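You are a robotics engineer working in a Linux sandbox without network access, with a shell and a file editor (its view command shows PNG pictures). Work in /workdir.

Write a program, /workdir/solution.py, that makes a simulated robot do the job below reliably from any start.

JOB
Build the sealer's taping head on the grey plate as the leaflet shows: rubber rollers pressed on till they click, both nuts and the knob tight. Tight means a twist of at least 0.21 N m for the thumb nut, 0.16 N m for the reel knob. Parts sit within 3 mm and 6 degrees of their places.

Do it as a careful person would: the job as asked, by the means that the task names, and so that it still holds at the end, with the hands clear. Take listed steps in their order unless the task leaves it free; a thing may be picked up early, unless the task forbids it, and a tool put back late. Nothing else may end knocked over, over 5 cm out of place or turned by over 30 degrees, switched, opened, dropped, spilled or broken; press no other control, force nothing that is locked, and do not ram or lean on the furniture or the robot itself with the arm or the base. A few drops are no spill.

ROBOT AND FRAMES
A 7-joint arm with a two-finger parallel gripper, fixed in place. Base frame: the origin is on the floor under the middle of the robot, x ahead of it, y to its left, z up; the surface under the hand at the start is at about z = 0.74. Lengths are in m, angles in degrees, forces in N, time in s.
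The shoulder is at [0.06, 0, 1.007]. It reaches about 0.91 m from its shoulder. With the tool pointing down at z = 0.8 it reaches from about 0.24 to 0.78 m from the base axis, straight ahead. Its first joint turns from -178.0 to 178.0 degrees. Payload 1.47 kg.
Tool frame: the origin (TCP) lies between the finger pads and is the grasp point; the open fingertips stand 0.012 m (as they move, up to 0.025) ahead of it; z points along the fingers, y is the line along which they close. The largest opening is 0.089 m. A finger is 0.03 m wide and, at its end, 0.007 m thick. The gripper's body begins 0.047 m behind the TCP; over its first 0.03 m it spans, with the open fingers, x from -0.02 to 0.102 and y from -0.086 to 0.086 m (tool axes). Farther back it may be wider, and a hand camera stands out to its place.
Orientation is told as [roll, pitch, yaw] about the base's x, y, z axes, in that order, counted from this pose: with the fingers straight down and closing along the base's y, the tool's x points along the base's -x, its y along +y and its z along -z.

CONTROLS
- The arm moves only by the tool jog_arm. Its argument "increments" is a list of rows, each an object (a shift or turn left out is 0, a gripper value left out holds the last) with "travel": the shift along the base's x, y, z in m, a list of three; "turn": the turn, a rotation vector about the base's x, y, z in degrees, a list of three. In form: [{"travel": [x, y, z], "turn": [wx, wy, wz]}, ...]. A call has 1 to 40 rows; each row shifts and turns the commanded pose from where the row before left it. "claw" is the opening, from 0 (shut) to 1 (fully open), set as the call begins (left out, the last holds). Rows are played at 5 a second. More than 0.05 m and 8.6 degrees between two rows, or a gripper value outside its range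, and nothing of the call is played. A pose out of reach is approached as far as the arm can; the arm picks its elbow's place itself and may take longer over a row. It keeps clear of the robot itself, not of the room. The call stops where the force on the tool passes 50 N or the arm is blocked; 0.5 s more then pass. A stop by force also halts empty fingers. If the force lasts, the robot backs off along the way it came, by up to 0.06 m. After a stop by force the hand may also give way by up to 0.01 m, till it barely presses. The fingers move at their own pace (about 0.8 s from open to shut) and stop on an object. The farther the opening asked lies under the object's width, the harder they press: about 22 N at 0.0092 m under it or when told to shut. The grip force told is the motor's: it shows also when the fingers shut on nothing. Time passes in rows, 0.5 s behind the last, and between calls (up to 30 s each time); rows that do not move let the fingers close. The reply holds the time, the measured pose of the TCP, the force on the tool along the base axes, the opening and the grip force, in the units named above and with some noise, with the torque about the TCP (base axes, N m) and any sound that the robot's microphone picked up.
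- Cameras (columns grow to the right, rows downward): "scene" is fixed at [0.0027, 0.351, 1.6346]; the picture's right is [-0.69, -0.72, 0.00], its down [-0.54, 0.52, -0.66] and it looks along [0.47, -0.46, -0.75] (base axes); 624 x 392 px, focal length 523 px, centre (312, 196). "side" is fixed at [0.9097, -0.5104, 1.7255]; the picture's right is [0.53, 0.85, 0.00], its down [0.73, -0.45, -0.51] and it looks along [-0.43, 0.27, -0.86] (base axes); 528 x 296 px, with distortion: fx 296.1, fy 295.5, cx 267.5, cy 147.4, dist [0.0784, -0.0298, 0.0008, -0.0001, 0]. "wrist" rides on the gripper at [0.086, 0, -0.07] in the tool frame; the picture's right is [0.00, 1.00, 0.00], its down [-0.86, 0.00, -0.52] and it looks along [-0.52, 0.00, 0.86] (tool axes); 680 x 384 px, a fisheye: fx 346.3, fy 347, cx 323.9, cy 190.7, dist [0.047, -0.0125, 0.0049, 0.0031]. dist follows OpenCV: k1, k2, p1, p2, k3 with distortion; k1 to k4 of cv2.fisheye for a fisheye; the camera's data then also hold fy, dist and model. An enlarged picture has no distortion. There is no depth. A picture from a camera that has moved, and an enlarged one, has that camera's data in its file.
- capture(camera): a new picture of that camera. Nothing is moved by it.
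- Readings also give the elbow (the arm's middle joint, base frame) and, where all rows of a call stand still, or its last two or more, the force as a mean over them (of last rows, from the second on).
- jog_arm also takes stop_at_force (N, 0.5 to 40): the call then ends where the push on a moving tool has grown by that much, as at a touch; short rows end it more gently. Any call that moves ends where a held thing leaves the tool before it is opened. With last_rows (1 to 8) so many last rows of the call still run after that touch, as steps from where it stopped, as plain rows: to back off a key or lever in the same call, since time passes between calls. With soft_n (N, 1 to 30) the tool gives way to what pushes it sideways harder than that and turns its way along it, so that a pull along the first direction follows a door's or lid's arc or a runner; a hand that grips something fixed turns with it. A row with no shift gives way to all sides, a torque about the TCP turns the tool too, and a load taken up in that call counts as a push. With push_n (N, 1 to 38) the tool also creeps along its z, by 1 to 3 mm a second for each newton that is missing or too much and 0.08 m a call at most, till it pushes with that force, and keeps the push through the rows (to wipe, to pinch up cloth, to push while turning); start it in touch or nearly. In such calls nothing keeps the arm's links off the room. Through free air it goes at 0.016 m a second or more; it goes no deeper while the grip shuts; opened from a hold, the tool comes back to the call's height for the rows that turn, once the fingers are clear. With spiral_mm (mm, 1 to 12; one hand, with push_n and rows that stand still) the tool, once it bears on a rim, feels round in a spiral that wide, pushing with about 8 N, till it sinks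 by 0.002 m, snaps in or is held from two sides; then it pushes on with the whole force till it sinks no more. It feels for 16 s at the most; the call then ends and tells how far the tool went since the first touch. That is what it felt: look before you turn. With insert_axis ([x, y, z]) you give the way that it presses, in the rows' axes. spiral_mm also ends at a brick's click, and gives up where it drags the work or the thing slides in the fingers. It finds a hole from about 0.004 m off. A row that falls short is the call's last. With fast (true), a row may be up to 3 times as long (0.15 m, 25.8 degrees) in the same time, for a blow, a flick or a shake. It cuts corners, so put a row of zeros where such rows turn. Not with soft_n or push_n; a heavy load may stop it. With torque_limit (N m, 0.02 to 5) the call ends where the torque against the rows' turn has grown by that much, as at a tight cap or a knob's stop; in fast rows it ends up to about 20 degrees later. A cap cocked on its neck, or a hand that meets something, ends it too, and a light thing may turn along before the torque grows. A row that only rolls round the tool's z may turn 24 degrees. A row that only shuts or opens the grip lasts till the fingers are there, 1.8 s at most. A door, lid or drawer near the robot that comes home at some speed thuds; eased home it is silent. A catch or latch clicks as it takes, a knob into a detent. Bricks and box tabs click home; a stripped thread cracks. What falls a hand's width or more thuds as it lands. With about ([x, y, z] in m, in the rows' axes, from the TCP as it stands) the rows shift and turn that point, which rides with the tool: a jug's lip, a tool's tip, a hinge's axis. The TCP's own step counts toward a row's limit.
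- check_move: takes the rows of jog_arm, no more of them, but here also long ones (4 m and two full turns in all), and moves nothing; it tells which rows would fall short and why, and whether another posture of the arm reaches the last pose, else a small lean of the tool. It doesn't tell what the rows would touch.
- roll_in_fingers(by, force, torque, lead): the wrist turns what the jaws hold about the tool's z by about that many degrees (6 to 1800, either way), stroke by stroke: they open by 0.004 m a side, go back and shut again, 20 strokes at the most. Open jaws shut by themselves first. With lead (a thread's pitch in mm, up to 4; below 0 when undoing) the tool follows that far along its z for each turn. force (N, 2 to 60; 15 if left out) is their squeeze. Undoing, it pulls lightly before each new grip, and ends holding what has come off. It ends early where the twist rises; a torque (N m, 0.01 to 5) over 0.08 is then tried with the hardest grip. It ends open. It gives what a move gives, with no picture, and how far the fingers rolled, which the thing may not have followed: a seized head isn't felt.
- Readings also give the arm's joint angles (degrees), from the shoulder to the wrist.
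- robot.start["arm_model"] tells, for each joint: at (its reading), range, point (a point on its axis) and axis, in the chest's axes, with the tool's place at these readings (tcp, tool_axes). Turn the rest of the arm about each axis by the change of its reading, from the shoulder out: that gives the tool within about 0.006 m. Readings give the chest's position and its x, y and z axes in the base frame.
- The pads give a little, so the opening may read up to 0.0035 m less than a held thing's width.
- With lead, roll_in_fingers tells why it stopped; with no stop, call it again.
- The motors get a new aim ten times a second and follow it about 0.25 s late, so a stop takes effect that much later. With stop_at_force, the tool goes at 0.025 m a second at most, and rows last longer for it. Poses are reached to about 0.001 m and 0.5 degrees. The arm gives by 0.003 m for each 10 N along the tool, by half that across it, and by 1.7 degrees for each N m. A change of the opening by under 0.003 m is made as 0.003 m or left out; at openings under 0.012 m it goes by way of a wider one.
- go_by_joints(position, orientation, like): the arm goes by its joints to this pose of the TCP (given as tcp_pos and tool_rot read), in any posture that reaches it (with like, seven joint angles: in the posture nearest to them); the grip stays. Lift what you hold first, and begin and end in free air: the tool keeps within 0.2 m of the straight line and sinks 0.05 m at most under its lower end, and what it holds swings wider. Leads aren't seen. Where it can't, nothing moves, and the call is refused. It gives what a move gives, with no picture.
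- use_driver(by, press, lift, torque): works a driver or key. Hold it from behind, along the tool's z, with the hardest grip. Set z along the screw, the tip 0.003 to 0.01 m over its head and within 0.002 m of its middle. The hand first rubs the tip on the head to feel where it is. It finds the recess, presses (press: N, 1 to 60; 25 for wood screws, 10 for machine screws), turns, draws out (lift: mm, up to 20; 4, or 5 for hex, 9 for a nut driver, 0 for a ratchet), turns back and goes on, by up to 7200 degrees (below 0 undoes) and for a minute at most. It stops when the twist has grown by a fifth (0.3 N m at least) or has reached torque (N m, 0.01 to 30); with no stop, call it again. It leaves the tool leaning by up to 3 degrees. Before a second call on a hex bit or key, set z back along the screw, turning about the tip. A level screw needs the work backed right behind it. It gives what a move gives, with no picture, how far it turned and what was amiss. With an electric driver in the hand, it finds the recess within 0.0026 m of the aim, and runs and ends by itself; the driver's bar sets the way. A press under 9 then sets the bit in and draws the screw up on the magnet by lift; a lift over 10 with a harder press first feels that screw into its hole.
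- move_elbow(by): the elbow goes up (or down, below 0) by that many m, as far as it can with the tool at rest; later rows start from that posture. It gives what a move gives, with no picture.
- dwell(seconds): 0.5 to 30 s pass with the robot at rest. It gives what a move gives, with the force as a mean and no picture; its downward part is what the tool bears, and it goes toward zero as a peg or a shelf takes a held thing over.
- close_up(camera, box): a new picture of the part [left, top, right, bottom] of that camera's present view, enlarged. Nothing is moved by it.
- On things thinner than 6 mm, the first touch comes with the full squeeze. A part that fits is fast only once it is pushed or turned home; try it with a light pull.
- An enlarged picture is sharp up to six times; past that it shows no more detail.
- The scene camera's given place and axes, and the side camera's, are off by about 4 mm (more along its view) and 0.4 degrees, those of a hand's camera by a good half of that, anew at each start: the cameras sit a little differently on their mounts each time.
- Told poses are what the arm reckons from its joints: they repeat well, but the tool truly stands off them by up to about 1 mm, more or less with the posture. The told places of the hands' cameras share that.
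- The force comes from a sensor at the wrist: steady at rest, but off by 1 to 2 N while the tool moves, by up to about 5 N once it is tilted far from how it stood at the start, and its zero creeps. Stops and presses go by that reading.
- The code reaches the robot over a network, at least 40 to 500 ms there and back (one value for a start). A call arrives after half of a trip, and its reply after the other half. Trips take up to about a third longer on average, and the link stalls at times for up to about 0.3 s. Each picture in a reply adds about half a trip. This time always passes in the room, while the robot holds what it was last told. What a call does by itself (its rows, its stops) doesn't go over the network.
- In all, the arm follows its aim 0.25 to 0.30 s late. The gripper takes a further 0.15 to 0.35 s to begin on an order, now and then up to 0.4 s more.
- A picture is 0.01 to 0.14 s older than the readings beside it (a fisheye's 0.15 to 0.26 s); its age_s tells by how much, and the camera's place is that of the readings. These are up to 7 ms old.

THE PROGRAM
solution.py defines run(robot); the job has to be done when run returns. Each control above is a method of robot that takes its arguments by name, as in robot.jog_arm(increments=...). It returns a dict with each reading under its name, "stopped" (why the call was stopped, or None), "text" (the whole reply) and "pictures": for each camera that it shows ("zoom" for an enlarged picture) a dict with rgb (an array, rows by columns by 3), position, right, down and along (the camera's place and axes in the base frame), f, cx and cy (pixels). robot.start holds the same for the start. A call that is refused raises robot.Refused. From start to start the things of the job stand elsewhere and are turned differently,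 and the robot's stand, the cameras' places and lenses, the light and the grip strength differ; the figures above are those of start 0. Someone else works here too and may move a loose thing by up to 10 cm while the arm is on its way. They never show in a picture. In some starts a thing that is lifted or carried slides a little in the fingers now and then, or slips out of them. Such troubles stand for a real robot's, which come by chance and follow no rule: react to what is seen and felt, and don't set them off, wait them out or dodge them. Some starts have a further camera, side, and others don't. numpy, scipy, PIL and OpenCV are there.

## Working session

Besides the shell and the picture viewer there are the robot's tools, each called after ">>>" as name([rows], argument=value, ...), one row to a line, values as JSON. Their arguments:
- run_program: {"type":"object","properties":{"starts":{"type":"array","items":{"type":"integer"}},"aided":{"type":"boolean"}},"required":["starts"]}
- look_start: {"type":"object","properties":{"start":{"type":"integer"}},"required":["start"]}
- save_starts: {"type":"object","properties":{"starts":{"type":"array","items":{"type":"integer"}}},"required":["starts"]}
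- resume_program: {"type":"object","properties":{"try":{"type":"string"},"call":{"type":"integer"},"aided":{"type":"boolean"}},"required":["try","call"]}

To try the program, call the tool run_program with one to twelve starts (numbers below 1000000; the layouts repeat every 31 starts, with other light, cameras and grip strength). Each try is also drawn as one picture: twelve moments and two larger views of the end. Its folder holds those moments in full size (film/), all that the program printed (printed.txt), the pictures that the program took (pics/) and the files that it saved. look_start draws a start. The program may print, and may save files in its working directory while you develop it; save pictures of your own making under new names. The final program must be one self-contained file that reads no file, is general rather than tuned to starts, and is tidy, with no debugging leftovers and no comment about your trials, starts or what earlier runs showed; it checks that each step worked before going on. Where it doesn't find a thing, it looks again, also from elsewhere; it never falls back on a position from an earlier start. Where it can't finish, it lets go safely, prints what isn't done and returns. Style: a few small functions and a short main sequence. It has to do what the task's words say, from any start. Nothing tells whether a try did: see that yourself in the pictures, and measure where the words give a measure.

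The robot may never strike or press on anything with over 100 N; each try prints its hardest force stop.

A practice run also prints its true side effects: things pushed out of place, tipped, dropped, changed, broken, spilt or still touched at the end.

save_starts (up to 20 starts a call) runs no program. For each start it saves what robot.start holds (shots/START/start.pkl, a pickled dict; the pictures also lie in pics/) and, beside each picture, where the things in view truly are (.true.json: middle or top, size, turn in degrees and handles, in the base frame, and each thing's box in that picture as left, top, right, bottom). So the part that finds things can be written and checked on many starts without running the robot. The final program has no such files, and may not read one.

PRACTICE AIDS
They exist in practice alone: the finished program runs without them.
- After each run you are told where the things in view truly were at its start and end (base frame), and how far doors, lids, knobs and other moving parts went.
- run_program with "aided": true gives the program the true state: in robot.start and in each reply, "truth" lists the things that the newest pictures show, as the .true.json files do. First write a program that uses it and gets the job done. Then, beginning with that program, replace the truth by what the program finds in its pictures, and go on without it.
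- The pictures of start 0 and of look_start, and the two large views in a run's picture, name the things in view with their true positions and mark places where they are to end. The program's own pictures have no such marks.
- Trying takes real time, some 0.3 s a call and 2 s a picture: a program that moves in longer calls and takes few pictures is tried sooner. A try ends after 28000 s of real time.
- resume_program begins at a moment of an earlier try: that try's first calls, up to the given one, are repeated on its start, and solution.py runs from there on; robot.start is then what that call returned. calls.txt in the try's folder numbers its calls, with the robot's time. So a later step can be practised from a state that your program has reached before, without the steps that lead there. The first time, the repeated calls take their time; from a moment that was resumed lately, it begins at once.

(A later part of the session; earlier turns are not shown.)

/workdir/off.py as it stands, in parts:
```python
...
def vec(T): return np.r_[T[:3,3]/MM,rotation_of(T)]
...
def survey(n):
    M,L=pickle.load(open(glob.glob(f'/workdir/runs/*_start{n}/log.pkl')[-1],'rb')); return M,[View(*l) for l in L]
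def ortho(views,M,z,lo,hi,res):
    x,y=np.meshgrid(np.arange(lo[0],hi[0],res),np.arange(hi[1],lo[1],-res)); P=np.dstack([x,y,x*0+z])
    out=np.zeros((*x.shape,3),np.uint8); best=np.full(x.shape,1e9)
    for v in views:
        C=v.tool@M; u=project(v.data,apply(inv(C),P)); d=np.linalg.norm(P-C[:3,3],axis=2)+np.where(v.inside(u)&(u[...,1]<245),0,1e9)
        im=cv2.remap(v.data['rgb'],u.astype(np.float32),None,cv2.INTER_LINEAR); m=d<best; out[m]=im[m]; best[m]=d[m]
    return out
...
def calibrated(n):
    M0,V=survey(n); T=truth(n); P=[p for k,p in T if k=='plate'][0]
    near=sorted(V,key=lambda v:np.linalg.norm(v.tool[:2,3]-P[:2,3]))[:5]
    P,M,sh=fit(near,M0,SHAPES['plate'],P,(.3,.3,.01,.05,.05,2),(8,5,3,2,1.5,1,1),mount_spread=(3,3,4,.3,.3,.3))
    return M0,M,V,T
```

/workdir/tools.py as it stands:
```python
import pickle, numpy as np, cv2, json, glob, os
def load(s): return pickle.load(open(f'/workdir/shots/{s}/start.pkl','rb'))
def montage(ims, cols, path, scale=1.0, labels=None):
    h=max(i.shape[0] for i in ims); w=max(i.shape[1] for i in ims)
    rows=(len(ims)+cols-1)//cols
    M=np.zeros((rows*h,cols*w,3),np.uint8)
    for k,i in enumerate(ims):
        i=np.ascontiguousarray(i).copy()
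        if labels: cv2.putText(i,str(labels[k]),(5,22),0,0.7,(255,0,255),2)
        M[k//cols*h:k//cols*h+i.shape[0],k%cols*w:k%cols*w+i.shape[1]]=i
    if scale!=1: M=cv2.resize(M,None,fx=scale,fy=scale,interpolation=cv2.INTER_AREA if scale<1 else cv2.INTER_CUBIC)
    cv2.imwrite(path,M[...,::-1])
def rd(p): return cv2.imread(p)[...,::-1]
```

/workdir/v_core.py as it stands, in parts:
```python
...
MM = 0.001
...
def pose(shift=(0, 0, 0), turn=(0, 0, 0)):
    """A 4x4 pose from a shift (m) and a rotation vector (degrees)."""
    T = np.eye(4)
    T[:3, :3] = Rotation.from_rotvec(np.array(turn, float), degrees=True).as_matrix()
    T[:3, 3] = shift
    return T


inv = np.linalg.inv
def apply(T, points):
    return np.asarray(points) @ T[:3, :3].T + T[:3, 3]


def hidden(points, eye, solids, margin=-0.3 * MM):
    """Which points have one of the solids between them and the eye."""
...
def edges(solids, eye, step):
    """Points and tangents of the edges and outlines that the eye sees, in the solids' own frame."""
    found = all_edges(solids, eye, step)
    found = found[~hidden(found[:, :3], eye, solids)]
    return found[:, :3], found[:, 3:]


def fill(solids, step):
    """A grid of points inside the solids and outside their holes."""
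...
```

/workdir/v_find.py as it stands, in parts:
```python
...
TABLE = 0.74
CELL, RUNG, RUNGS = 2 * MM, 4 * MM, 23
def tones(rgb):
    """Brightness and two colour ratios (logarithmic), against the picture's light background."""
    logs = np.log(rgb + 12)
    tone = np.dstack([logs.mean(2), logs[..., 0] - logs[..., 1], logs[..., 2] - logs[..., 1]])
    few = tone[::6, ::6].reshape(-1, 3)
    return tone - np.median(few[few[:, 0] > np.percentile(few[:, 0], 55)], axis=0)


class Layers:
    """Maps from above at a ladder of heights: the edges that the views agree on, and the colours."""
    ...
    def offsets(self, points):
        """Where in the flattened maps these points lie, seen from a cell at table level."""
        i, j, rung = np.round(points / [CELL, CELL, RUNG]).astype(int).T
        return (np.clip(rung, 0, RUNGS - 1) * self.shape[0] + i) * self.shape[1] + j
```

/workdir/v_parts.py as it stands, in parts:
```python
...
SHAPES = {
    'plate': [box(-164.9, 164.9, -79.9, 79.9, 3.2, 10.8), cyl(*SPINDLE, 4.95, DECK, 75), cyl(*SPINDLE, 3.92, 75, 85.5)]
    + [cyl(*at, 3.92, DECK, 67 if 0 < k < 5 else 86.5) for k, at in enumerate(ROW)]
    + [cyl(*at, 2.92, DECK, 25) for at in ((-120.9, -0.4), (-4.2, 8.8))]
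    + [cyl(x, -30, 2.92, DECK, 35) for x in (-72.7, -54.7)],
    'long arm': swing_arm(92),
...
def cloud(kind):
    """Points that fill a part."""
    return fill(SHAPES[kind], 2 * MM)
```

```bash
cd /workdir && cat v_fit.py v_find.py m_arm.py
```

```text
def finger_reach(opening):
    """How far the fingertips stand ahead of the TCP at this opening."""
    return float(np.interp(opening, [0, 0.02, 0.04, 0.06, 0.075, 0.089], [0.025, 0.0248, 0.0234, 0.0202, 0.0166, 0.012]))


def finger_solids(opening):
    """The fingers and their links in the tool frame."""
    gap, tip = opening / 2 / MM, finger_reach(opening) / MM
    steps = [(15.5, 0, 7, -40, 0), (11, 0, 14, -40, -17), (16, 1, 25, -60, -36), (16, 10, 42, -75, -48)]
    return [box(-wide, wide, side * (gap + inner), side * (gap + outer), tip + back, tip + front)
            for wide, inner, outer, back, front in steps for side in (-1, 1)]


class View:
    """A picture of the hand camera, with the pose of the tool that carried it."""

    def __init__(self, picture, tool, opening):
        self.data, self.tool, self.fingers = picture, tool, finger_solids(opening)
        self.rgb = cv2.GaussianBlur(picture['rgb'].astype(np.float32), (0, 0), 0.8)
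        self.slopes = np.dstack([cv2.Scharr(self.rgb, -1, *d, scale=1 / 32) for d in ((1, 0), (0, 1))])

    def pixels(self, mount, points):
        return project(self.data, apply(inv(self.tool @ mount), points))

    def inside(self, pixels):
        return ((pixels > 2) & (pixels < np.array(self.rgb.shape[1::-1]) - 3)).all(-1)

    def sees(self, mount, points, margin=MM):
        """Which points are in the picture and not behind the fingers."""
        behind = hidden(apply(inv(self.tool), points), mount[:3, 3], self.fingers, margin)
        return self.inside(self.pixels(mount, points)) & ~behind


def project(data, points):
    """Pixels of points given in the camera frame."""
    depth, off_axis = np.maximum(points[..., 2], 1e-3), np.hypot(points[..., 0], points[..., 1]) + 1e-9
    scale = 1 / depth
    if data.get('model') == 'fisheye':
        angle = np.arctan2(off_axis, depth)
        scale = angle * np.polyval([*data['dist'][::-1], 1], angle ** 2) / off_axis
    return points[..., :2] * scale[..., None] * [data['f'], data.get('fy', data['f'])] + [data['cx'], data['cy']]


def sample(image, pixels):
    pixels = pixels.astype(np.float32)
    return np.dstack([cv2.remap(image[..., i:i + 3], pixels, None, cv2.INTER_LINEAR)
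                      for i in range(0, image.shape[2], 3)])


Matches = namedtuple('Matches', 'points normals pixels weights metres')


def match_edges(view, mount, solids, place, reach, others=()):
    """For the model's visible edge points, the best picture edge within reach along each normal."""
    to_camera = inv(view.tool @ mount) @ place
    eye = inv(to_camera)[:3, 3]
    points, tangents = edges(solids, eye, 1.5 * MM)
    pixels = project(view.data, apply(to_camera, points))
    keep = view.sees(mount, apply(place, points), 0.7 * MM)
    for other in others:
        to_other = inv(other.pose) @ place
        keep &= ~hidden(apply(to_other, points), apply(to_other, eye), SHAPES[other.kind], MM)
    if not keep.any():
        return None
    points, pixels = points[keep], pixels[keep]
    along = project(view.data, apply(to_camera, points + 1e-4 * tangents[keep])) - pixels
    along /= np.linalg.norm(along, axis=1, keepdims=True) + 1e-9
    normals = along[:, ::-1] * [1, -1]
    metres = np.linalg.norm(points - eye, axis=1) / view.data['f']
    span = max(reach / np.median(metres), 2)
    offsets = np.arange(-int(span) - 1, int(span) + 2)
    track = pixels[:, None] + offsets[:, None] * normals[:, None]
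    slopes = sum(sample(view.slopes, track + k * along[:, None]) for k in (-2, 0, 2)) / 3
    across, sideways = (np.linalg.norm(slopes[..., :3] * d[:, :1, None] + slopes[..., 3:] * d[:, 1:, None], axis=2)
                        for d in (normals, along))
    middle = across[:, 1:-1]
    peaks = (middle >= across[:, :-2]) & (middle > across[:, 2:]) & view.inside(track[:, 1:-1])
    strength = np.maximum(across - 2.5 * sideways - 1, 0)[:, 1:-1] * peaks
    best = (np.sqrt(strength) * np.exp(-(offsets[1:-1] / span) ** 2)).argmax(1)
    rows = np.arange(len(points))
    a, b, c = (across[rows, best + k] for k in range(3))
    shift = offsets[best + 1] + np.clip((a - c) / (2 * (a + c - 2 * b) - 1e-6), -0.5, 0.5)
    weights = strength[rows, best] / (strength[rows, best] + 6)
    return Matches(points, normals, pixels + shift[:, None] * normals, weights, metres)


def misses(view, mount, place, found):
    """How far (m) each matched edge lies from the model's."""
    pixels = project(view.data, apply(inv(view.tool @ mount) @ place, found.points))
    return ((pixels - found.pixels) * found.normals).sum(1) * found.metres


def nudged(T, change):
    """A pose shifted (mm) and turned (degrees) in its own frame."""
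    return T @ pose(change[:3] * MM, change[3:])


def fit(views, mount, solids, place, spread, reaches, others=(), mount_spread=None):
    """Bring a model onto the edges in the views; spread is how far (mm, degrees) each freedom may be off.

    Returns its pose, the camera mount, and the share of its visible edges that the pictures bear out.
    """
    spread = np.array([*spread, *(mount_spread or [])], float)
    x, share = np.zeros(len(spread)), 0

    def unpack(x):
        return nudged(place, x[:6]), nudged(mount, x[6:]) if mount_spread else mount

    def residuals(x, pairs):
        return np.concatenate([misses(view, *unpack(x)[::-1], found) for view, found in pairs]) / MM

    for reach in reaches:
        pairs = [(view, match_edges(view, unpack(x)[1], solids, unpack(x)[0], reach * MM, others)) for view in views]
        pairs = [pair for pair in pairs if pair[1]]
        if not pairs:
            return place, mount, 0
        error, strength = residuals(x, pairs), np.concatenate([found.weights for _, found in pairs])
        slope = np.transpose([residuals(x + 0.01 * unit, pairs) - error for unit in np.eye(len(x))]) / 0.01
        step = 0 * x
        for _ in range(8):
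            weight = 10 * strength / (1 + ((error + slope @ step) / (reach / 3)) ** 2) ** 2
            step = -np.linalg.solve(slope.T @ (slope * weight[:, None]) + np.diag(spread ** -2),
                                    slope.T @ (weight * error) + x / spread ** 2)
        x = x + step
        share = np.mean((strength > 0.2) & (abs(error + slope @ step) < reaches[-1] / 2))
    return *unpack(x), share


# ---------------------------------------------------------------- finding things

TABLE = 0.74
CELL, RUNG, RUNGS = 2 * MM, 4 * MM, 23


def tones(rgb):
    """Brightness and two colour ratios (logarithmic), against the picture's light background."""
    logs = np.log(rgb + 12)
    tone = np.dstack([logs.mean(2), logs[..., 0] - logs[..., 1], logs[..., 2] - logs[..., 1]])
    few = tone[::6, ::6].reshape(-1, 3)
    return tone - np.median(few[few[:, 0] > np.percentile(few[:, 0], 55)], axis=0)


class Layers:
    """Maps from above at a ladder of heights: the edges that the views agree on, and the colours."""

    def __init__(self, views, mount):
        self.views, self.mount = views, mount
        eyes = np.array([(view.tool @ mount)[:3, 3] for view in views])
        side = 8 * int((eyes[:, 2].max() - TABLE) * 2.2 / CELL / 8)
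        self.corner = eyes[:, :2].min(0) - side * CELL / 2
        starts = np.round((eyes[:, :2] - eyes[:, :2].min(0)) / CELL).astype(int)
        self.shape = tuple(starts.max(0) + side)
        self.edges, self.tones = np.zeros((RUNGS, *self.shape), np.complex64), np.zeros((RUNGS, *self.shape, 3), np.float16)
        images, coarse = [tones(view.rgb) for view in views], np.mgrid[3.5:side:8, 3.5:side:8].transpose(1, 2, 0)
        for rung in range(RUNGS):
            total = np.zeros((*self.shape, 6), np.float32)
            for view, image, (i, j) in zip(views, images, starts):
                points = np.insert(self.corner + (coarse + (i, j)) * CELL, 2, TABLE + rung * RUNG, axis=2)
                total[i:i + side, j:j + side] += self.from_above(view, image, points, side)
            total /= total[..., 5:] + 0.02
            self.edges[rung], self.tones[rung] = total[..., 0] + 1j * total[..., 1], total[..., 2:5]

    def from_above(self, view, image, points, side):
        """One view laid onto a level: doubled edge direction, tones and one, each times the view's weight there."""
        eye, pixels = (view.tool @ self.mount)[:3, 3], view.pixels(self.mount, points)
        weight = view.sees(self.mount, points.reshape(-1, 3), 4 * MM).reshape(points.shape[:2])
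        weight = cv2.erode(weight.astype(np.float32), None) * ((eye[2] - points[..., 2]) / np.linalg.norm(points - eye, axis=2)) ** 4
        flat = sample(image, cv2.resize(pixels, (side, side)))
        dx, dy = (cv2.Scharr(flat, -1, *d, scale=1 / 32) for d in ((0, 1), (1, 0)))
        xx, yy, xy = (cv2.transform(product, np.ones((1, 3))) for product in (dx * dx, dy * dy, dx * dy))
        norm = xx + yy + 0.03 ** 2
        return np.dstack([(yy - xx) / norm, -2 * xy / norm, flat, np.ones_like(xx)]) * cv2.resize(weight.astype(np.float32), (side, side))[..., None]

    def offsets(self, points):
        """Where in the flattened maps these points lie, seen from a cell at table level."""
        i, j, rung = np.round(points / [CELL, CELL, RUNG]).astype(int).T
        return (np.clip(rung, 0, RUNGS - 1) * self.shape[0] + i) * self.shape[1] + j


# ---------------------------------------------------------------- the arm

WIDEST = 0.089
DOWN = pose(turn=(0, 180, 0))


def rotation_of(T):
    return Rotation.from_matrix(T[:3, :3]).as_rotvec(degrees=True)


def frame(axes, origin):
    T = pose(origin)
    T[:3, :3] = Rotation.from_matrix(np.transpose(axes)).as_matrix()
    return T


def raised(T, height):
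    return pose((0, 0, height)) @ T


def camera_pose(picture):
    return frame([picture[k] for k in ('right', 'down', 'along')], picture['position'])


class Arm:
    """Kinematics, for the posture with the elbow up and in the upright plane through the wrist."""

    def __init__(self, start):
        model, chest = start['arm_model'], frame(start['chest axes'], start['chest position'])
        self.points, self.axes = apply(chest, model['point']), np.array(model['axis']) @ chest[:3, :3].T
        self.at, (low, high) = np.array(model['at']), np.transpose(model['range'])
        self.low, self.high = low + [15, 15, 0, 33, 85, 50, 15], high - [15, 15, 0, 5, 85, 15, 15]
        self.tool, self.shoulder = chest @ frame(model['tool_axes'], model['tcp']), self.points[0]

    def forward(self, joints):
        """The tool's pose and its Jacobian."""
        T, points, axes = np.eye(4), [], []
        for turn, point, axis in zip(Rotation.from_rotvec(self.axes * (joints - self.at)[:, None], degrees=True).as_matrix(),
                                     self.points, self.axes):
            points.append(apply(T, point))
            axes.append(T[:3, :3] @ axis)
            T[:3, 3] += T[:3, :3] @ (point - turn @ point)
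            T[:3, :3] = T[:3, :3] @ turn
        T = T @ self.tool
        return T, np.hstack([np.cross(axes, T[:3, 3] - points), axes]).T

    def bearing(self, point):
        return np.degrees(np.arctan2(point[1] - self.shoulder[1], point[0] - self.shoulder[0]))

    def solve(self, goal):
        """Joint angles for a tool pose, or None if it is not within comfortable reach."""
        bearing = self.bearing(apply(goal, (0, 0, -0.25)))
        spin = bearing - np.degrees(np.arctan2(-goal[0, 1], goal[1, 1])) + 180
        joints, used = np.array([bearing, 25, 0, 80, 0, 55, spin], float), [0, 1, 3, 4, 5, 6]
        for _ in range(15):
            T, jacobian = self.forward(joints)
            error = np.append(goal[:3, 3] - T[:3, 3], np.radians(rotation_of(goal @ inv(T))))
            if abs(error).max() < 1e-3:
                joints[6] = (joints[6] + 180) % 360 - 180
                return joints if ((joints > self.low) & (joints < self.high)).all() else None
            step = np.degrees(np.linalg.lstsq(jacobian[:, used], error, rcond=1e-3)[0])
            joints[used] += step / max(1, abs(step).max() / 25)
        return None


class Hand:
    """The gripper and the hand camera, commanded by absolute poses."""

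    def __init__(self, robot):
        self.robot, self.reading, self.arm = robot, robot.start, Arm(robot.start)
        self.lens = robot.start['pictures']['wrist']
        self.told_mount = self.mount = inv(self.pose) @ camera_pose(self.lens)
        self.aim = self.pose

    @property
    def pose(self):
        turn = Rotation.from_euler('xyz', self.reading['tool_rot'], degrees=True)
        return pose(self.reading['tcp_pos'], turn.as_rotvec(degrees=True)) @ DOWN

    @property
    def opening(self):
        return self.reading['gripper_width']

    def do(self, control, aim=None, **arguments):
        """Call a control; returns why it stopped early, or None."""
        self.reading = getattr(self.robot, control)(**arguments)
        self.aim = self.pose if aim is None or self.reading['stopped'] else aim
        return self.reading['stopped']

    def move(self, goal, stride=0.03, **options):
        """Go in a straight line."""
        shift, turn = goal[:3, 3] - self.aim[:3, 3], rotation_of(goal @ inv(self.aim))
        count = min(int(max(np.linalg.norm(shift) / stride, np.linalg.norm(turn) / 7)) + 1, 39)
        rows = [{'travel': (shift / count).tolist(), 'turn': (turn / count).tolist()}] * count + [{}]
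        return self.do('jog_arm', goal, increments=rows, **options)

    def fly(self, goal):
        """Go by the joints, through free air."""
        angles = Rotation.from_matrix((goal @ DOWN)[:3, :3]).as_euler('xyz', degrees=True)
        return self.do('go_by_joints', goal, position=goal[:3, 3].tolist(), orientation=angles.tolist(),
                       like=self.arm.solve(goal).tolist())

    def grip(self, opening):
        self.do('jog_arm', self.aim, increments=[{}] * 6, claw=float(np.clip(opening / WIDEST, 0, 1)))

    def view(self, picture):
        return View(picture, camera_pose(picture) @ inv(self.told_mount), self.opening)

    def look(self):
        return self.view(self.robot.capture(camera='wrist')['pictures']['wrist'])

    def look_closely(self, points):
        """An enlarged picture of the part of the view that holds the points."""
        pixels = project(self.lens, apply(inv(self.pose @ self.mount), points))
        size = np.array(self.lens['rgb'].shape[1::-1])
        half = np.clip(np.ptp(pixels, axis=0).max() / 2 + 25, 70, size.min() / 2)
        middle = np.clip((pixels.min(0) + pixels.max(0)) / 2, half, size - half)
        region = [int(edge) for edge in (*(middle - half), *(middle + half))]
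        return self.view(self.robot.close_up(camera='wrist', box=region)['pictures']['zoom'])
```

```bash
cd /workdir; cat off.py t_common.py t_aid.py t_survey.py
```

```text
from tools import *
exec(''.join(open(f'/workdir/{n}.py').read() for n in ['v_core','v_parts','v_fit','v_find','m_arm']))
np.set_printoptions(precision=2,suppress=True,linewidth=200)
def vec(T): return np.r_[T[:3,3]/MM,rotation_of(T)]
def pic(path):
    d=json.load(open(path+'.json')); d['rgb']=np.ascontiguousarray(rd(path+'.png')); return d
def draw(v,mount,things,step=.0015):
    im=v.data['rgb'].copy()
    for S,P in things:
        tc=inv(v.tool@mount)@P
        p,_=edges(S,inv(tc)[:3,3],step); p=p[~hidden(apply(mount@tc,p),mount[:3,3],v.fingers,.0007)]
        for u in project(v.data,apply(tc,p)):
            if v.inside(u): cv2.circle(im,(int(u[0]*8),int(u[1]*8)),7,(255,0,255),-1,cv2.LINE_AA,3)
    return im
def survey(n):
    M,L=pickle.load(open(glob.glob(f'/workdir/runs/*_start{n}/log.pkl')[-1],'rb')); return M,[View(*l) for l in L]
def ortho(views,M,z,lo,hi,res):
    x,y=np.meshgrid(np.arange(lo[0],hi[0],res),np.arange(hi[1],lo[1],-res)); P=np.dstack([x,y,x*0+z])
    out=np.zeros((*x.shape,3),np.uint8); best=np.full(x.shape,1e9)
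    for v in views:
        C=v.tool@M; u=project(v.data,apply(inv(C),P)); d=np.linalg.norm(P-C[:3,3],axis=2)+np.where(v.inside(u)&(u[...,1]<245),0,1e9)
        im=cv2.remap(v.data['rgb'],u.astype(np.float32),None,cv2.INTER_LINEAR); m=d<best; out[m]=im[m]; best[m]=d[m]
    return out
NAMES={'taping head plate':'plate','long swing arm':'long arm','short swing arm':'short arm','knurled roller':'knurled roller','guide roller':'guide roller','spacer tube':'spacer','wiping brush':'brush','cover plate':'cover','reel hub':'hub','parcel tape roll':'tape','rubber roller':'roller','thumb nut':'nut','reel knob':'knob'}
def truth(n):
    T=[]
    for f in glob.glob(f'/workdir/shots/{n%31}/pics/*.true.json'):
        for t in json.load(open(f))['things']:
            if not any(t['name']==u['name'] and t['centre']==u['centre'] for u in T): T.append(t)
    out=[]
    for t in T:
        k=NAMES[t['name']]
        if t['tilt']>45:
            H={'roller':50,'spacer':58}.get(k,55)
            P=pose(t['centre'],(0,0,t['yaw']+90))@pose(turn=(0,90,0))@pose((0,0,-H/2000))
        else:
            P=pose((*t['centre'][:2],t['foot_top_z'][0]),(0,0,t['yaw']))@pose({'long arm':(-.046,0,0),'short arm':(-.037,0,0),'brush':(0,.008,0)}.get(k,(0,0,0)))
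        out.append((k,P))
    return out
def calibrated(n):
    M0,V=survey(n); T=truth(n); P=[p for k,p in T if k=='plate'][0]
    near=sorted(V,key=lambda v:np.linalg.norm(v.tool[:2,3]-P[:2,3]))[:5]
    P,M,sh=fit(near,M0,SHAPES['plate'],P,(.3,.3,.01,.05,.05,2),(8,5,3,2,1.5,1,1),mount_spread=(3,3,4,.3,.3,.3))
    return M0,M,V,T

import pickle
np.set_printoptions(precision=2,suppress=True,linewidth=200)
LOG=open('log.txt','w',buffering=1)
def log(*a): print(*a,file=LOG)
def vec(T): return np.r_[T[:3,3]/MM,rotation_of(T)]
def rep(h,tag):
    r=h.reading; log('   ',tag,'|',(r['stopped'] or '')[:70],'| F',r['force'],'T',r['torque'],'w',r['gripper_width'],r['grip_force'],'z',r['tcp_pos'][2],'|',[l[:90] for l in r['text'].split('\n') if l.split(':')[0] not in ('clock','tcp_pos','tool_rot','force','torque','gripper_width','grip_force','joint angles','elbow','chest position','chest axes') and not l.startswith(('joints allow','stopped in'))])
class Thing:
    def __init__(s,kind,p): s.kind,s.pose=kind,p
NAMES={'taping head plate':'plate','long swing arm':'long arm','short swing arm':'short arm','knurled roller':'knurled roller','guide roller':'guide roller','spacer tube':'spacer','wiping brush':'brush','cover plate':'cover','reel hub':'hub','parcel tape roll':'tape','rubber roller':'red roller','thumb nut':'nut','reel knob':'knob'}
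def from_truth(truth):
    out=[]
    for t in (truth['things'] if isinstance(truth,dict) else truth):
        k=NAMES[t['name']]; P=pose((*t['centre'][:2],t['foot_top_z'][0]),(0,0,t['yaw']))
        P=P@pose({'long arm':(-.046,0,0),'short arm':(-.037,0,0),'brush':(0,.008,0)}.get(k,(0,0,0)))
        out.append(Thing(k,P))
    return out
def draw(v,mount,things,name):
    im=v.data['rgb'].copy()
    for t in things:
        tc=inv(v.tool@mount)@t.pose
        p,_=edges(SHAPES[t.kind],inv(tc)[:3,3],.0015); p=p[~hidden(apply(mount@tc,p),mount[:3,3],v.fingers,.0007)]
        for u in project(v.data,apply(tc,p)):
            if v.inside(u): cv2.circle(im,(int(u[0]*8),int(u[1]*8)),7,(255,0,255),-1,cv2.LINE_AA,3)
    cv2.imwrite(name,im[...,::-1])
def run(robot):
    h=Hand(robot); out=[]
    for az in range(-72,100,12):
        g=pose((.06,0,1.06),(0,0,az))@pose((.53,0,0),(0,0,180))@pose(turn=(-20,0,0))@pose(turn=(0,0,90))@DOWN
        h.fly(g); rep(h,'fly'); h.do('dwell',g,seconds=.5); v=h.look(); out.append((v.data,v.tool,h.opening))
        log(h.arm.solve(g),h.reading['joint angles'],vec(inv(g)@h.pose))
    pickle.dump((h.mount,out),open('log.pkl','wb'))
```

```bash
cd /workdir && cat t_e4.py tools.py; ls runs shots tmp; python3 - <<'E'
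import json
print(json.dumps(json.load(open('/workdir/shots/0/pics/000_scene.true.json')))[:2500])
E
```

```text
def calibrate(h,plate):
    views=[]
    b=h.arm.bearing(plate.pose[:3,3])
    for tw,z in ((-135,.97),(-45,.865),(45,.97),(135,.865)):
        g=pose((*apply(plate.pose,(-.06,.02,0))[:2],z),(0,0,b+180+tw))@DOWN
        h.fly(raised(g,.97-z)); h.move(g); views.append(h.look())
    P,M,sh=fit(views,h.mount,SHAPES['plate'],plate.pose,(5,5,1,.05,.05,2),(8,5,3,2,1.5,1,1,.7),mount_spread=(3,3,3,.3,.3,.3))
    log('calib',vec(P),vec(inv(h.mount)@M),sh); h.mount=M; plate.pose=P
GR={'long arm':(56,22,18),'short arm':(56,22,18),'knurled roller':(55,22,22),'guide roller':(55,22,19),'spacer':(58,22,16),'cover':(16,14,40),'nut':(15,12,28),'hub':(64,17,22),'knob':(20,15,40),'brush':(48,22,34),'red roller':(49.4,25,34),'tape':(48,18,19)}
def pts(k,P): return apply(P,all_edges(SHAPES[k],np.array([0,0,1.]),.005)[:,:3])
def pick(h,t,G,w):
    rnd=not(t.kind in('cover','brush','hub') or 'arm' in t.kind)
    for att in range(3):
        hov=raised(t.pose@G,.07)
        h.fly(raised(hov,.1)); h.move(hov,claw=(w*MM+(.016 if t.kind!='tape' else .008))/WIDEST)
        v=h.look_closely(pts(t.kind,t.pose))
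        P,_,sh=fit([v],h.mount,SHAPES[t.kind],t.pose,(5,5,.1,.1,.1,.01 if rnd else 3),(4,3,2,1,.7))
        log(t.kind,'seen',vec(inv(t.pose)@P),sh); t.pose=P
        h.move(raised(P@G,.04)); h.move(P@G,stop_at_force=8)
        v=h.look_closely(pts(t.kind,t.pose))
        P,_,sh=fit([v],h.mount,SHAPES[t.kind],t.pose,(5,5,.1,.1,.1,.01 if rnd else 3),(2,1,.7))
        log(t.kind,'near',vec(inv(t.pose)@P),sh); draw(v,h.mount,[Thing(t.kind,P)],f'near_{t.kind}.jpg')
        new=min([x for x in from_truth(h.reading.get('truth') or h.robot.capture(camera='wrist')['truth']) if x.kind==t.kind],key=lambda x:np.linalg.norm(x.pose[:3,3]-P[:3,3]))
        if np.linalg.norm(new.pose[:3,3]-P[:3,3])<.005: break
        log('moved',vec(inv(P)@new.pose)); t.pose=new.pose; h.move(raised(h.aim,.17))
    h.grip(0); rep(h,'grip')
    held=inv(h.pose)@P; held[1,3]-=(held@G)[1,3]
    h.move(raised(h.aim,.17)); return held
def settle(h,goal):
    errs=[]; cmd=goal
    for k in range(3):
        h.move(cmd); e=goal[:3,3]-h.pose[:3,3]; errs.append(e[:2]/MM)
        if np.hypot(*e[:2])<.00025: break
        cmd=pose((*e[:2],0))@cmd
    return np.array(errs).ravel()
def put(h,t,held,plate,seat,pintop,done,taps):
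    T=plate.pose@seat; up=pintop*MM-seat[2,3]
    h.fly(raised(T@inv(held),.17)); h.move(raised(T@inv(held),up+.018))
    v=h.look_closely(np.vstack([pts(t.kind,h.pose@held),T[:3,3]]))
    rnd=not(t.kind in('cover','brush','hub') or 'arm' in t.kind)
    P,_,sh=fit([v],h.mount,SHAPES[t.kind],v.tool@held,(2,2,2,2,2,.01 if rnd else 2),(3,2,1,.7,.5))
    log(t.kind,'loose',vec(inv(v.tool@held)@P),sh)
    P,_,sh=fit([v],h.mount,SHAPES[t.kind],v.tool@held,(1,1,.15,.3,.3,.01 if rnd else .5),(3,2,1,.7,.5))
    log(t.kind,'in hand',vec(inv(v.tool@held)@P),sh); held=inv(v.tool)@P; t.pose=P
    Q,_,sh=fit([v],h.mount,SHAPES['plate'],plate.pose,(1,1,.03,.01,.01,.1),(2,1,.7),done+[t])
    log('plate',vec(inv(plate.pose)@Q),sh); draw(v,h.mount,[t,Thing('plate',Q)],f'over_{t.kind}.jpg')
    T=Q@seat
    for F in taps:
      for d in [(0,0)]+[(r*a,r*b) for a,b in ((1,0),(-1,0),(0,1),(0,-1)) for r in (1,1.6,2.2)]:
        g=raised(Q@pose((d[0]*MM,d[1]*MM,0))@seat@inv(held),up+.002)
        e=settle(h,g); a=h.aim
        st=h.move(raised(a,-.009),stop_at_force=F); x=(inv(Q)@h.pose@held)[:3,3]-seat[:3,3]
        log('   tap',F,d,'STOP' if st else 'in',(x-[0,0,up])/MM,h.reading['force'],e if d==(0,0) else '')
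        h.move(raised(a,.002))
    settle(h,raised(T@inv(held),up+.002))
    h.move(raised(h.aim,-up-.005),stop_at_force=10); rep(h,'insert'); log('   left',vec(inv(T)@h.pose@held))
    if (h.pose@held)[2,3]-T[2,3]>.003 and t.kind not in('nut','knob'):
        h.do('jog_arm',increments=[{}]*5,push_n=10,spiral_mm=3); rep(h,'spiral'); log('   left',vec(inv(T)@h.pose@held))
    if t.kind in('nut','knob'):
        for k in range(3):
            h.do('roll_in_fingers',by=1800,force=20,torque=.3,lead=1.25); rep(h,'roll'); log('   left',vec(inv(T)@h.pose@held))
    t.pose=T; done.append(t)
def S(xy,z,yaw=0): return pose(np.r_[xy,z]*MM,(0,0,yaw))
def run(robot):
    h=Hand(robot); things=from_truth(robot.start['truth'])
    get=lambda k:min([t for t in things if t.kind==k and t not in done],key=lambda t:np.hypot(*t.pose[:2,3]))
    done=[]; plate=get('plate'); calibrate(h,plate)
    for kind,seat,top,cy,taps in [('long arm',S(ROW[1],DECK,-99),68,90,()),('short arm',S(ROW[4],DECK,-78),68,90,()),('knurled roller',S(ROW[2],DECK),68,0,(6,12)),('guide roller',S(ROW[3],DECK),68,0,()),('spacer',S(ROW[0],DECK),88,0,(8,)),('spacer',S(ROW[5],DECK),88,0,()),('cover',S((-62.65,45),DECK+58),88,0,(8,)),('nut',S(ROW[0],DECK+63),88,0,(6,)),('brush',S((-63.7,-30),DECK),36,90,()),('hub',S(SPINDLE,DECK),87,0,()),('knob',S(SPINDLE,DECK+64),87,0,())]:
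        t=get(kind)
        H,d,w=GR[kind]
        for fl in (0,180):
            G=pose((0,0,(H-d)*MM+finger_reach(w*MM)),(0,0,cy+fl))@DOWN
            if h.arm.solve(t.pose@G) is not None and h.arm.solve(plate.pose@seat@G) is not None: break
        held=pick(h,t,G,w); put(h,t,held,plate,seat,top,done,taps)
        h.grip((w+12)*MM); h.move(raised(h.aim,.15))
        log('   truth',[(x['centre'],x['yaw'],x['foot_top_z']) for x in h.robot.capture(camera='wrist')['truth'] if NAMES[x['name']] in (kind,'plate')])
import pickle, numpy as np, cv2, json, glob, os
def load(s): return pickle.load(open(f'/workdir/shots/{s}/start.pkl','rb'))
def montage(ims, cols, path, scale=1.0, labels=None):
    h=max(i.shape[0] for i in ims); w=max(i.shape[1] for i in ims)
    rows=(len(ims)+cols-1)//cols
    M=np.zeros((rows*h,cols*w,3),np.uint8)
    for k,i in enumerate(ims):
        i=np.ascontiguousarray(i).copy()
        if labels: cv2.putText(i,str(labels[k]),(5,22),0,0.7,(255,0,255),2)
        M[k//cols*h:k//cols*h+i.shape[0],k%cols*w:k%cols*w+i.shape[1]]=i
    if scale!=1: M=cv2.resize(M,None,fx=scale,fy=scale,interpolation=cv2.INTER_AREA if scale<1 else cv2.INTER_CUBIC)
    cv2.imwrite(path,M[...,::-1])
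def rd(p): return cv2.imread(p)[...,::-1]
runs:
002_start0
004_start0
005_start0
006_start1
006_start11
006_start13
006_start17
006_start2
006_start4
007_start0
008_start0
009_start1
009_start11
009_start12
009_start15
009_start16
009_start17
009_start19
009_start3
009_start5
009_start6
009_start8
009_start9
010_start5
011_start0
012_start0
013_start0
014_start31
015_start63
015_start65
015_start68
015_start70
015_start71
015_start73
015_start77
015_start81

shots:
0
1
10
11
12
13
14
15
16
17
18
19
2
3
31
32
33
34
35
36
37
38
39
4
40
41
42
43
44
45
46
47
48
49
5
50
6
7
8
9

tmp:
M.pkl
M2.pkl
M3.pkl
a.png
b.png
c.png
leaf.png
m0.png
m1.png
{"time_s": 0.0, "things": [{"name": "taping head plate", "centre": [0.472, -0.201, 0.784], "size": [0.33, 0.16, 0.088], "yaw": -84.0, "tilt": 0, "foot_top_z": [0.74, 0.828], "box": [267, 155, 418, 282]}, {"name": "long swing arm", "centre": [0.645, 0.169, 0.77], "size": [0.114, 0.022, 0.06], "yaw": 117.0, "tilt": 0, "foot_top_z": [0.74, 0.8], "box": [137, 227, 177, 289]}, {"name": "short swing arm", "centre": [0.327, 0.064, 0.77], "size": [0.096, 0.022, 0.06], "yaw": 162.0, "tilt": 0, "foot_top_z": [0.74, 0.8], "box": [287, 300, 319, 361]}, {"name": "knurled roller", "centre": [0.387, -0.001, 0.767], "size": [0.022, 0.022, 0.055], "yaw": 75.0, "tilt": 0, "foot_top_z": [0.74, 0.795], "box": [299, 274, 311, 299]}, {"name": "guide roller", "centre": [0.673, 0.007, 0.767], "size": [0.019, 0.019, 0.055], "yaw": 72.0, "tilt": 0, "foot_top_z": [0.74, 0.795], "box": [206, 195, 218, 217]}, {"name": "spacer tube", "centre": [0.429, 0.073, 0.769], "size": [0.016, 0.016, 0.058], "yaw": 41.0, "tilt": 0, "foot_top_z": [0.74, 0.798], "box": [256, 284, 267, 307]}, {"name": "spacer tube", "centre": [0.652, -0.111, 0.769], "size": [0.016, 0.016, 0.058],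 "yaw": 155.0, "tilt": 0, "foot_top_z": [0.74, 0.798], "box": [256, 172, 265, 194]}, {"name": "wiping brush", "centre": [0.614, -0.204, 0.764], "size": [0.034, 0.034, 0.048], "yaw": 73.0, "tilt": 0, "foot_top_z": [0.74, 0.788], "box": [293, 160, 312, 187]}, {"name": "cover plate", "centre": [0.3, -0.297, 0.748], "size": [0.198, 0.04, 0.016], "yaw": 98.0, "tilt": 0, "foot_top_z": [0.74, 0.756], "box": [402, 202, 465, 269]}, {"name": "reel hub", "centre": [0.542, -0.453, 0.772], "size": [0.092, 0.092, 0.064], "yaw": -61.0, "tilt": 0, "foot_top_z": [0.74, 0.804], "box": [377, 121, 414, 157]}, {"name": "parcel tape roll", "centre": [0.43, -0.648, 0.764], "size": [0.108, 0.108, 0.048], "yaw": -97.0, "tilt": 0, "foot_top_z": [0.74, 0.788], "box": [457, 101, 506, 144]}, {"name": "rubber roller", "centre": [0.526, 0.266, 0.757], "size": [0.034, 0.034, 0.05], "yaw": 131.0, "tilt": 90, "foot_top_z": [0.74, 0.774], "box": [130, 319, 163, 340]}, {"name": "rubber roller", "centre": [0.322, -0.116, 0.757], "size": [0.034, 0.034, 0.05], "yaw": -54.0, "tilt": 90, "foot_top_z": [0.74, 0.774], "box": [357, 265, 384, 285]}, {"name": "thumb nut", "centre": [0.691, -0.5, 0.747], "size": [0.028, 0.028, 0.015], "yaw": -18.0, "tilt": 0, "foot_top_z": [0.74, 0.755], "box": [359, 100, 370, 110]}, {"name": "thumb nut", "centre": [0.357, -0.486, 0.747],
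```

View /workdir/start0/pics/000_scene.png

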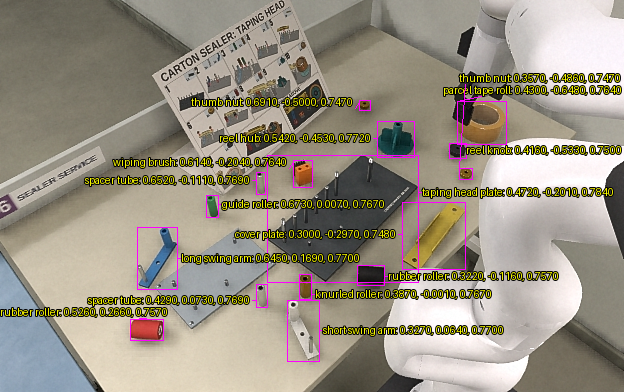

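```bash
cd /workdir && cat > v_search.py <<'E'


TONES = {'plate': (-.73, -.07, .11), 'long arm': (-.42, -.28, .26), 'short arm': (.01, -.01, .02),
         'knurled roller': (-.57, .14, -.44), 'guide roller': (-.52, -.4, -.21), 'spacer': (-.23, -.01, 0),
         'brush': (-.6, .45, -.4), 'cover': (-.33, .09, -.54), 'hub': (-.87, -.73, .12), 'tape': (-.29, .19, -.32),
         'red roller': (-.64, .72, 0), 'black roller': (-1.07, -.01, .03), 'nut': (-.63, .17, -.57),
         'knob': (-.96, -.01, .07), 'peg board': (-.2, -.07, .1), 'leaflet': (-.9, 0, 0)}
TUBES = ('knurled roller', 'guide roller', 'spacer', 'red roller', 'black roller')
ROUND = TUBES + ('tape', 'nut', 'knob')


def resting(kind, turn):
    """A part turned so, with the middle of its first solid over the origin and its lowest point at zero."""
    T, first = pose(turn=turn), SHAPES[kind][0]
    middle = apply(T, (first.x, first.y, (first.z0 + first.z1) / 2))
    lowest = 0 if kind in ('plate', 'leaflet') else apply(T, cloud(kind))[:, 2].min() - 0.4 * MM
    return pose((-middle[0], -middle[1], -lowest)) @ T


def some(rows, count):
    return rows[np.random.default_rng(0).permutation(len(rows))[:count]]


def marks(solids, rest):
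    """What shows of a resting part from above: rows of edge points with their tangents, and face points."""
    eye = apply(inv(rest), (0, 0, 1))
    points, tangents = edges(solids, eye, CELL)
    rims = np.hstack([apply(rest, points), tangents @ rest[:3, :3].T])
    faces = fill(solids[:1] + [s for s in solids if s.kind == 'hole'], CELL)
    faces = apply(rest, faces[~hidden(faces, eye, solids)])
    return rims[(abs(rims[:, 5]) < 0.7) & (rims[:, 2] < RUNGS * RUNG)], faces


def likeness(tone, kind):
    return 1 / (1 + (((tone - np.float32(TONES[kind])) / np.float32((0.3, 0.14, 0.18))) ** 2).sum(-1)) ** 2


def support(layers, kind, cells, rims, faces, yaw):
    """How well the maps bear out the marks, turned by yaw and put down at each of the cells."""
    turn, total = pose(turn=(0, 0, yaw))[:3, :3].T, np.zeros(len(cells), np.float32)
    heading = np.exp(-2j * (np.arctan2(rims[:, 4], rims[:, 3]) + np.radians(yaw))).astype(np.complex64)
    for offset, direction in zip(layers.offsets(rims[:, :3] @ turn), heading):
        total += (layers.edges.take(cells + offset, mode='clip') * direction).real / len(rims)
    for offset in layers.offsets(faces @ turn):
        total += likeness(layers.tones.reshape(-1, 3).take(cells + offset, 0, mode='clip'), kind) * (0.6 / len(faces))
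    return total


def best(scores, count):
    return np.argpartition(-scores, min(count, len(scores) - 1))[:count]


def guesses(layers, kind, rest, cells, count=5):
    """The likeliest poses of a part that rests in this way, with their scores."""
    solids, upright = SHAPES[kind], abs(rest[2, 2]) > 0.99
    rims, faces = marks(solids, rest)
    radial = abs((rims[:, :2] * rims[:, 3:5]).sum(1)) < 1e-6
    core = faces[np.hypot(*faces[:, :2].T) < min(solids[0].a, solids[0].b)]
    cells = cells[best(support(layers, kind, cells, rims[:0], some(core, 5), 0), 150000)]
    cells = cells[best(support(layers, kind, cells, some(rims[radial & upright & (solids[0].kind == 'cyl')], 30), some(core, 15), 0), 4000)]
    step = max(np.degrees(1.5 * CELL / np.hypot(*rims[:, :2].T).max()), 1.5)
    yaws = [0] if upright and kind in ROUND else np.arange(0, 180 if kind in TUBES else 360, step)
    found = []
    for yaw in yaws:
        kept = cells[best(support(layers, kind, cells, some(rims, 25), some(faces, 6), yaw), 4000 // len(yaws) + 50)]
        found.append(np.column_stack([support(layers, kind, kept, some(rims, 150), some(faces, 40), yaw), layers.places(kept), 0 * kept + yaw]))
    found, result = np.vstack(found), []
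    while len(found) and len(result) < count:
        score, x, y, z, yaw = found[found[:, 0].argmax()]
        result.append((score, pose((x, y, z), (0, 0, yaw)) @ rest))
        found = found[(np.hypot(*(found[:, 1:3] - (x, y)).T) > 12 * MM)]
    return result
E
cat >> v_find.py <<'E'

    def places(self, cells):
        rung, i, j = np.unravel_index(cells, self.edges.shape)
        return np.column_stack([self.corner[0] + i * CELL, self.corner[1] + j * CELL, TABLE + rung * RUNG])
E
sed -i "s/'v_find',/'v_find','v_search',/" off.py
cat > tmp/s1.py <<'E'
import sys; sys.path.insert(0,'/workdir')
from off import *
import time
for n in map(int,sys.argv[1:]):
    M0,M,V,T=calibrated(n); L=Layers(V,M); N=L.shape[0]*L.shape[1]
    base=np.flatnonzero(L.tones[0].any(-1)); print('start',n,len(base))
    for kind in SHAPES:
        t0=time.time(); G=[]
        turns=[(60,0,0)] if kind=='leaflet' else [(0,0,0)]+([(0,90,0)] if kind in TUBES else [])
        cells=np.concatenate([base,base+2*N]) if kind in TUBES else base
        for tu in turns: G+=guesses(L,kind,resting(kind,tu),cells)
        G.sort(key=lambda g:-g[0]); s=''
        tr=[p for k,p in T if k==kind or (k=='roller' and kind in('red roller','black roller'))]
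        mid=cloud(kind).mean(0)
        for sc,P in G[:5]:
            d=min([np.linalg.norm(apply(P,mid)-apply(p,mid)) for p in tr]+[9])/MM
            s+=f' {sc:.2f}'+(f'[{d:.0f}]' if d<15 else '')+('L' if abs(P[2,2])<.3 else '')
        print(f'{kind:15s} {time.time()-t0:.1f}s',s, vec(G[0][1]) if not tr else '')
E
python3 tmp/s1.py 63 73
```

```text
start 63 507105
plate           0.9s  1.29[2] 1.00 0.96[14] 0.88 0.81 
long arm        0.8s  0.96[3] 0.81 0.72[7] 0.70 0.61[7] 
short arm       0.7s  0.91 0.87 0.86 0.85 0.85 
knurled roller  0.7s  1.06[2] 0.57 0.57 0.53 0.53 
guide roller    0.6s  1.04[1] 0.83 0.74 0.61 0.58 
spacer          0.6s  1.12[2] 0.85L 0.84L 0.83L 0.82L 
cover           0.7s  1.07[3] 0.93[12] 0.91 0.88 0.87 
nut             0.2s  0.95[1] 0.90[1] 0.60 0.38 0.35 
red roller      0.7s  0.85[3]L 0.55[12]L 0.48 0.47 0.46L 
black roller    0.6s  0.82L 0.79L 0.77L 0.75L 0.75L 
brush           0.3s  0.78[1] 0.43[3] 0.36 0.34 0.34 
hub             0.5s  0.87[1] 0.41[14] 0.35 0.35 0.34 
tape            0.2s  1.23[1] 0.71[12] 0.68[15] 0.66[14] 0.63[14] 
knob            0.2s  1.10[2] 0.64[14] 0.63 0.62 0.61 
peg board       0.8s  1.00 0.82 0.77 0.75 0.74 [313.95 595.14 739.9    0.     0.   -45.  ]
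leaflet         0.8s  1.02 0.99 0.97 0.96 0.90 [325.87 178.52 740.    28.65  69.18 119.82]
start 73 501380
plate           0.9s  1.29[1] 1.02 0.95[8] 0.92 0.91 
long arm        0.7s  1.01[1] 0.91 0.70[7] 0.66[13] 0.59 
short arm       0.7s  1.02[0] 0.97 0.87 0.86 0.86 
knurled roller  0.6s  0.93[1] 0.57L 0.55 0.52L 0.52L 
guide roller    0.6s  1.00[8]L 0.80 0.79 0.68 0.54L 
spacer          0.6s  0.84 0.79L 0.75 0.73 0.73L 
cover           0.8s  1.20[1] 1.05[12] 1.02[12] 0.98 0.97 
nut             0.2s  1.03[2] 1.03[1] 0.47 0.41 0.41 
red roller      0.6s  1.01[3]L 0.58 0.51L 0.47L 0.47 
black roller    0.6s  0.71L 0.70L 0.67L 0.66L 0.66L 
brush           0.3s  1.01[2] 0.49 0.44[4] 0.42 0.39[14] 
hub             0.5s  1.05[1] 0.52[13] 0.48 0.46[13] 0.44 
tape            0.2s  1.28[3] 0.87 0.77 0.76[14] 0.65[12] 
knob            0.2s  1.11[1] 0.78 0.63 0.63 0.63 
peg board       0.8s  1.13 0.90 0.89 0.82 0.81 [541.03 198.87 739.9    0.     0.    90.  ]
leaflet         0.7s  1.11 1.11 1.09 1.08 1.07 [255.98  56.87 740.    46.72  46.72  80.93]
```

```bash
cd /workdir && cat > tmp/s2.py <<'E'
import sys; sys.path.insert(0,'/workdir')
from off import *
ims=[]
for n in (63,73,65,81):
    M0,V=survey(n)
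    ims.append(ortho(V,M0,.76,(0.0,-.9),(1.05,.95),.0025).transpose(1,0,2)[::-1,::-1][::1])
montage([np.ascontiguousarray(i) for i in ims],2,'tmp/a.png',labels=(63,73,65,81))
E
python3 tmp/s2.py
```

```text
(no output)
```

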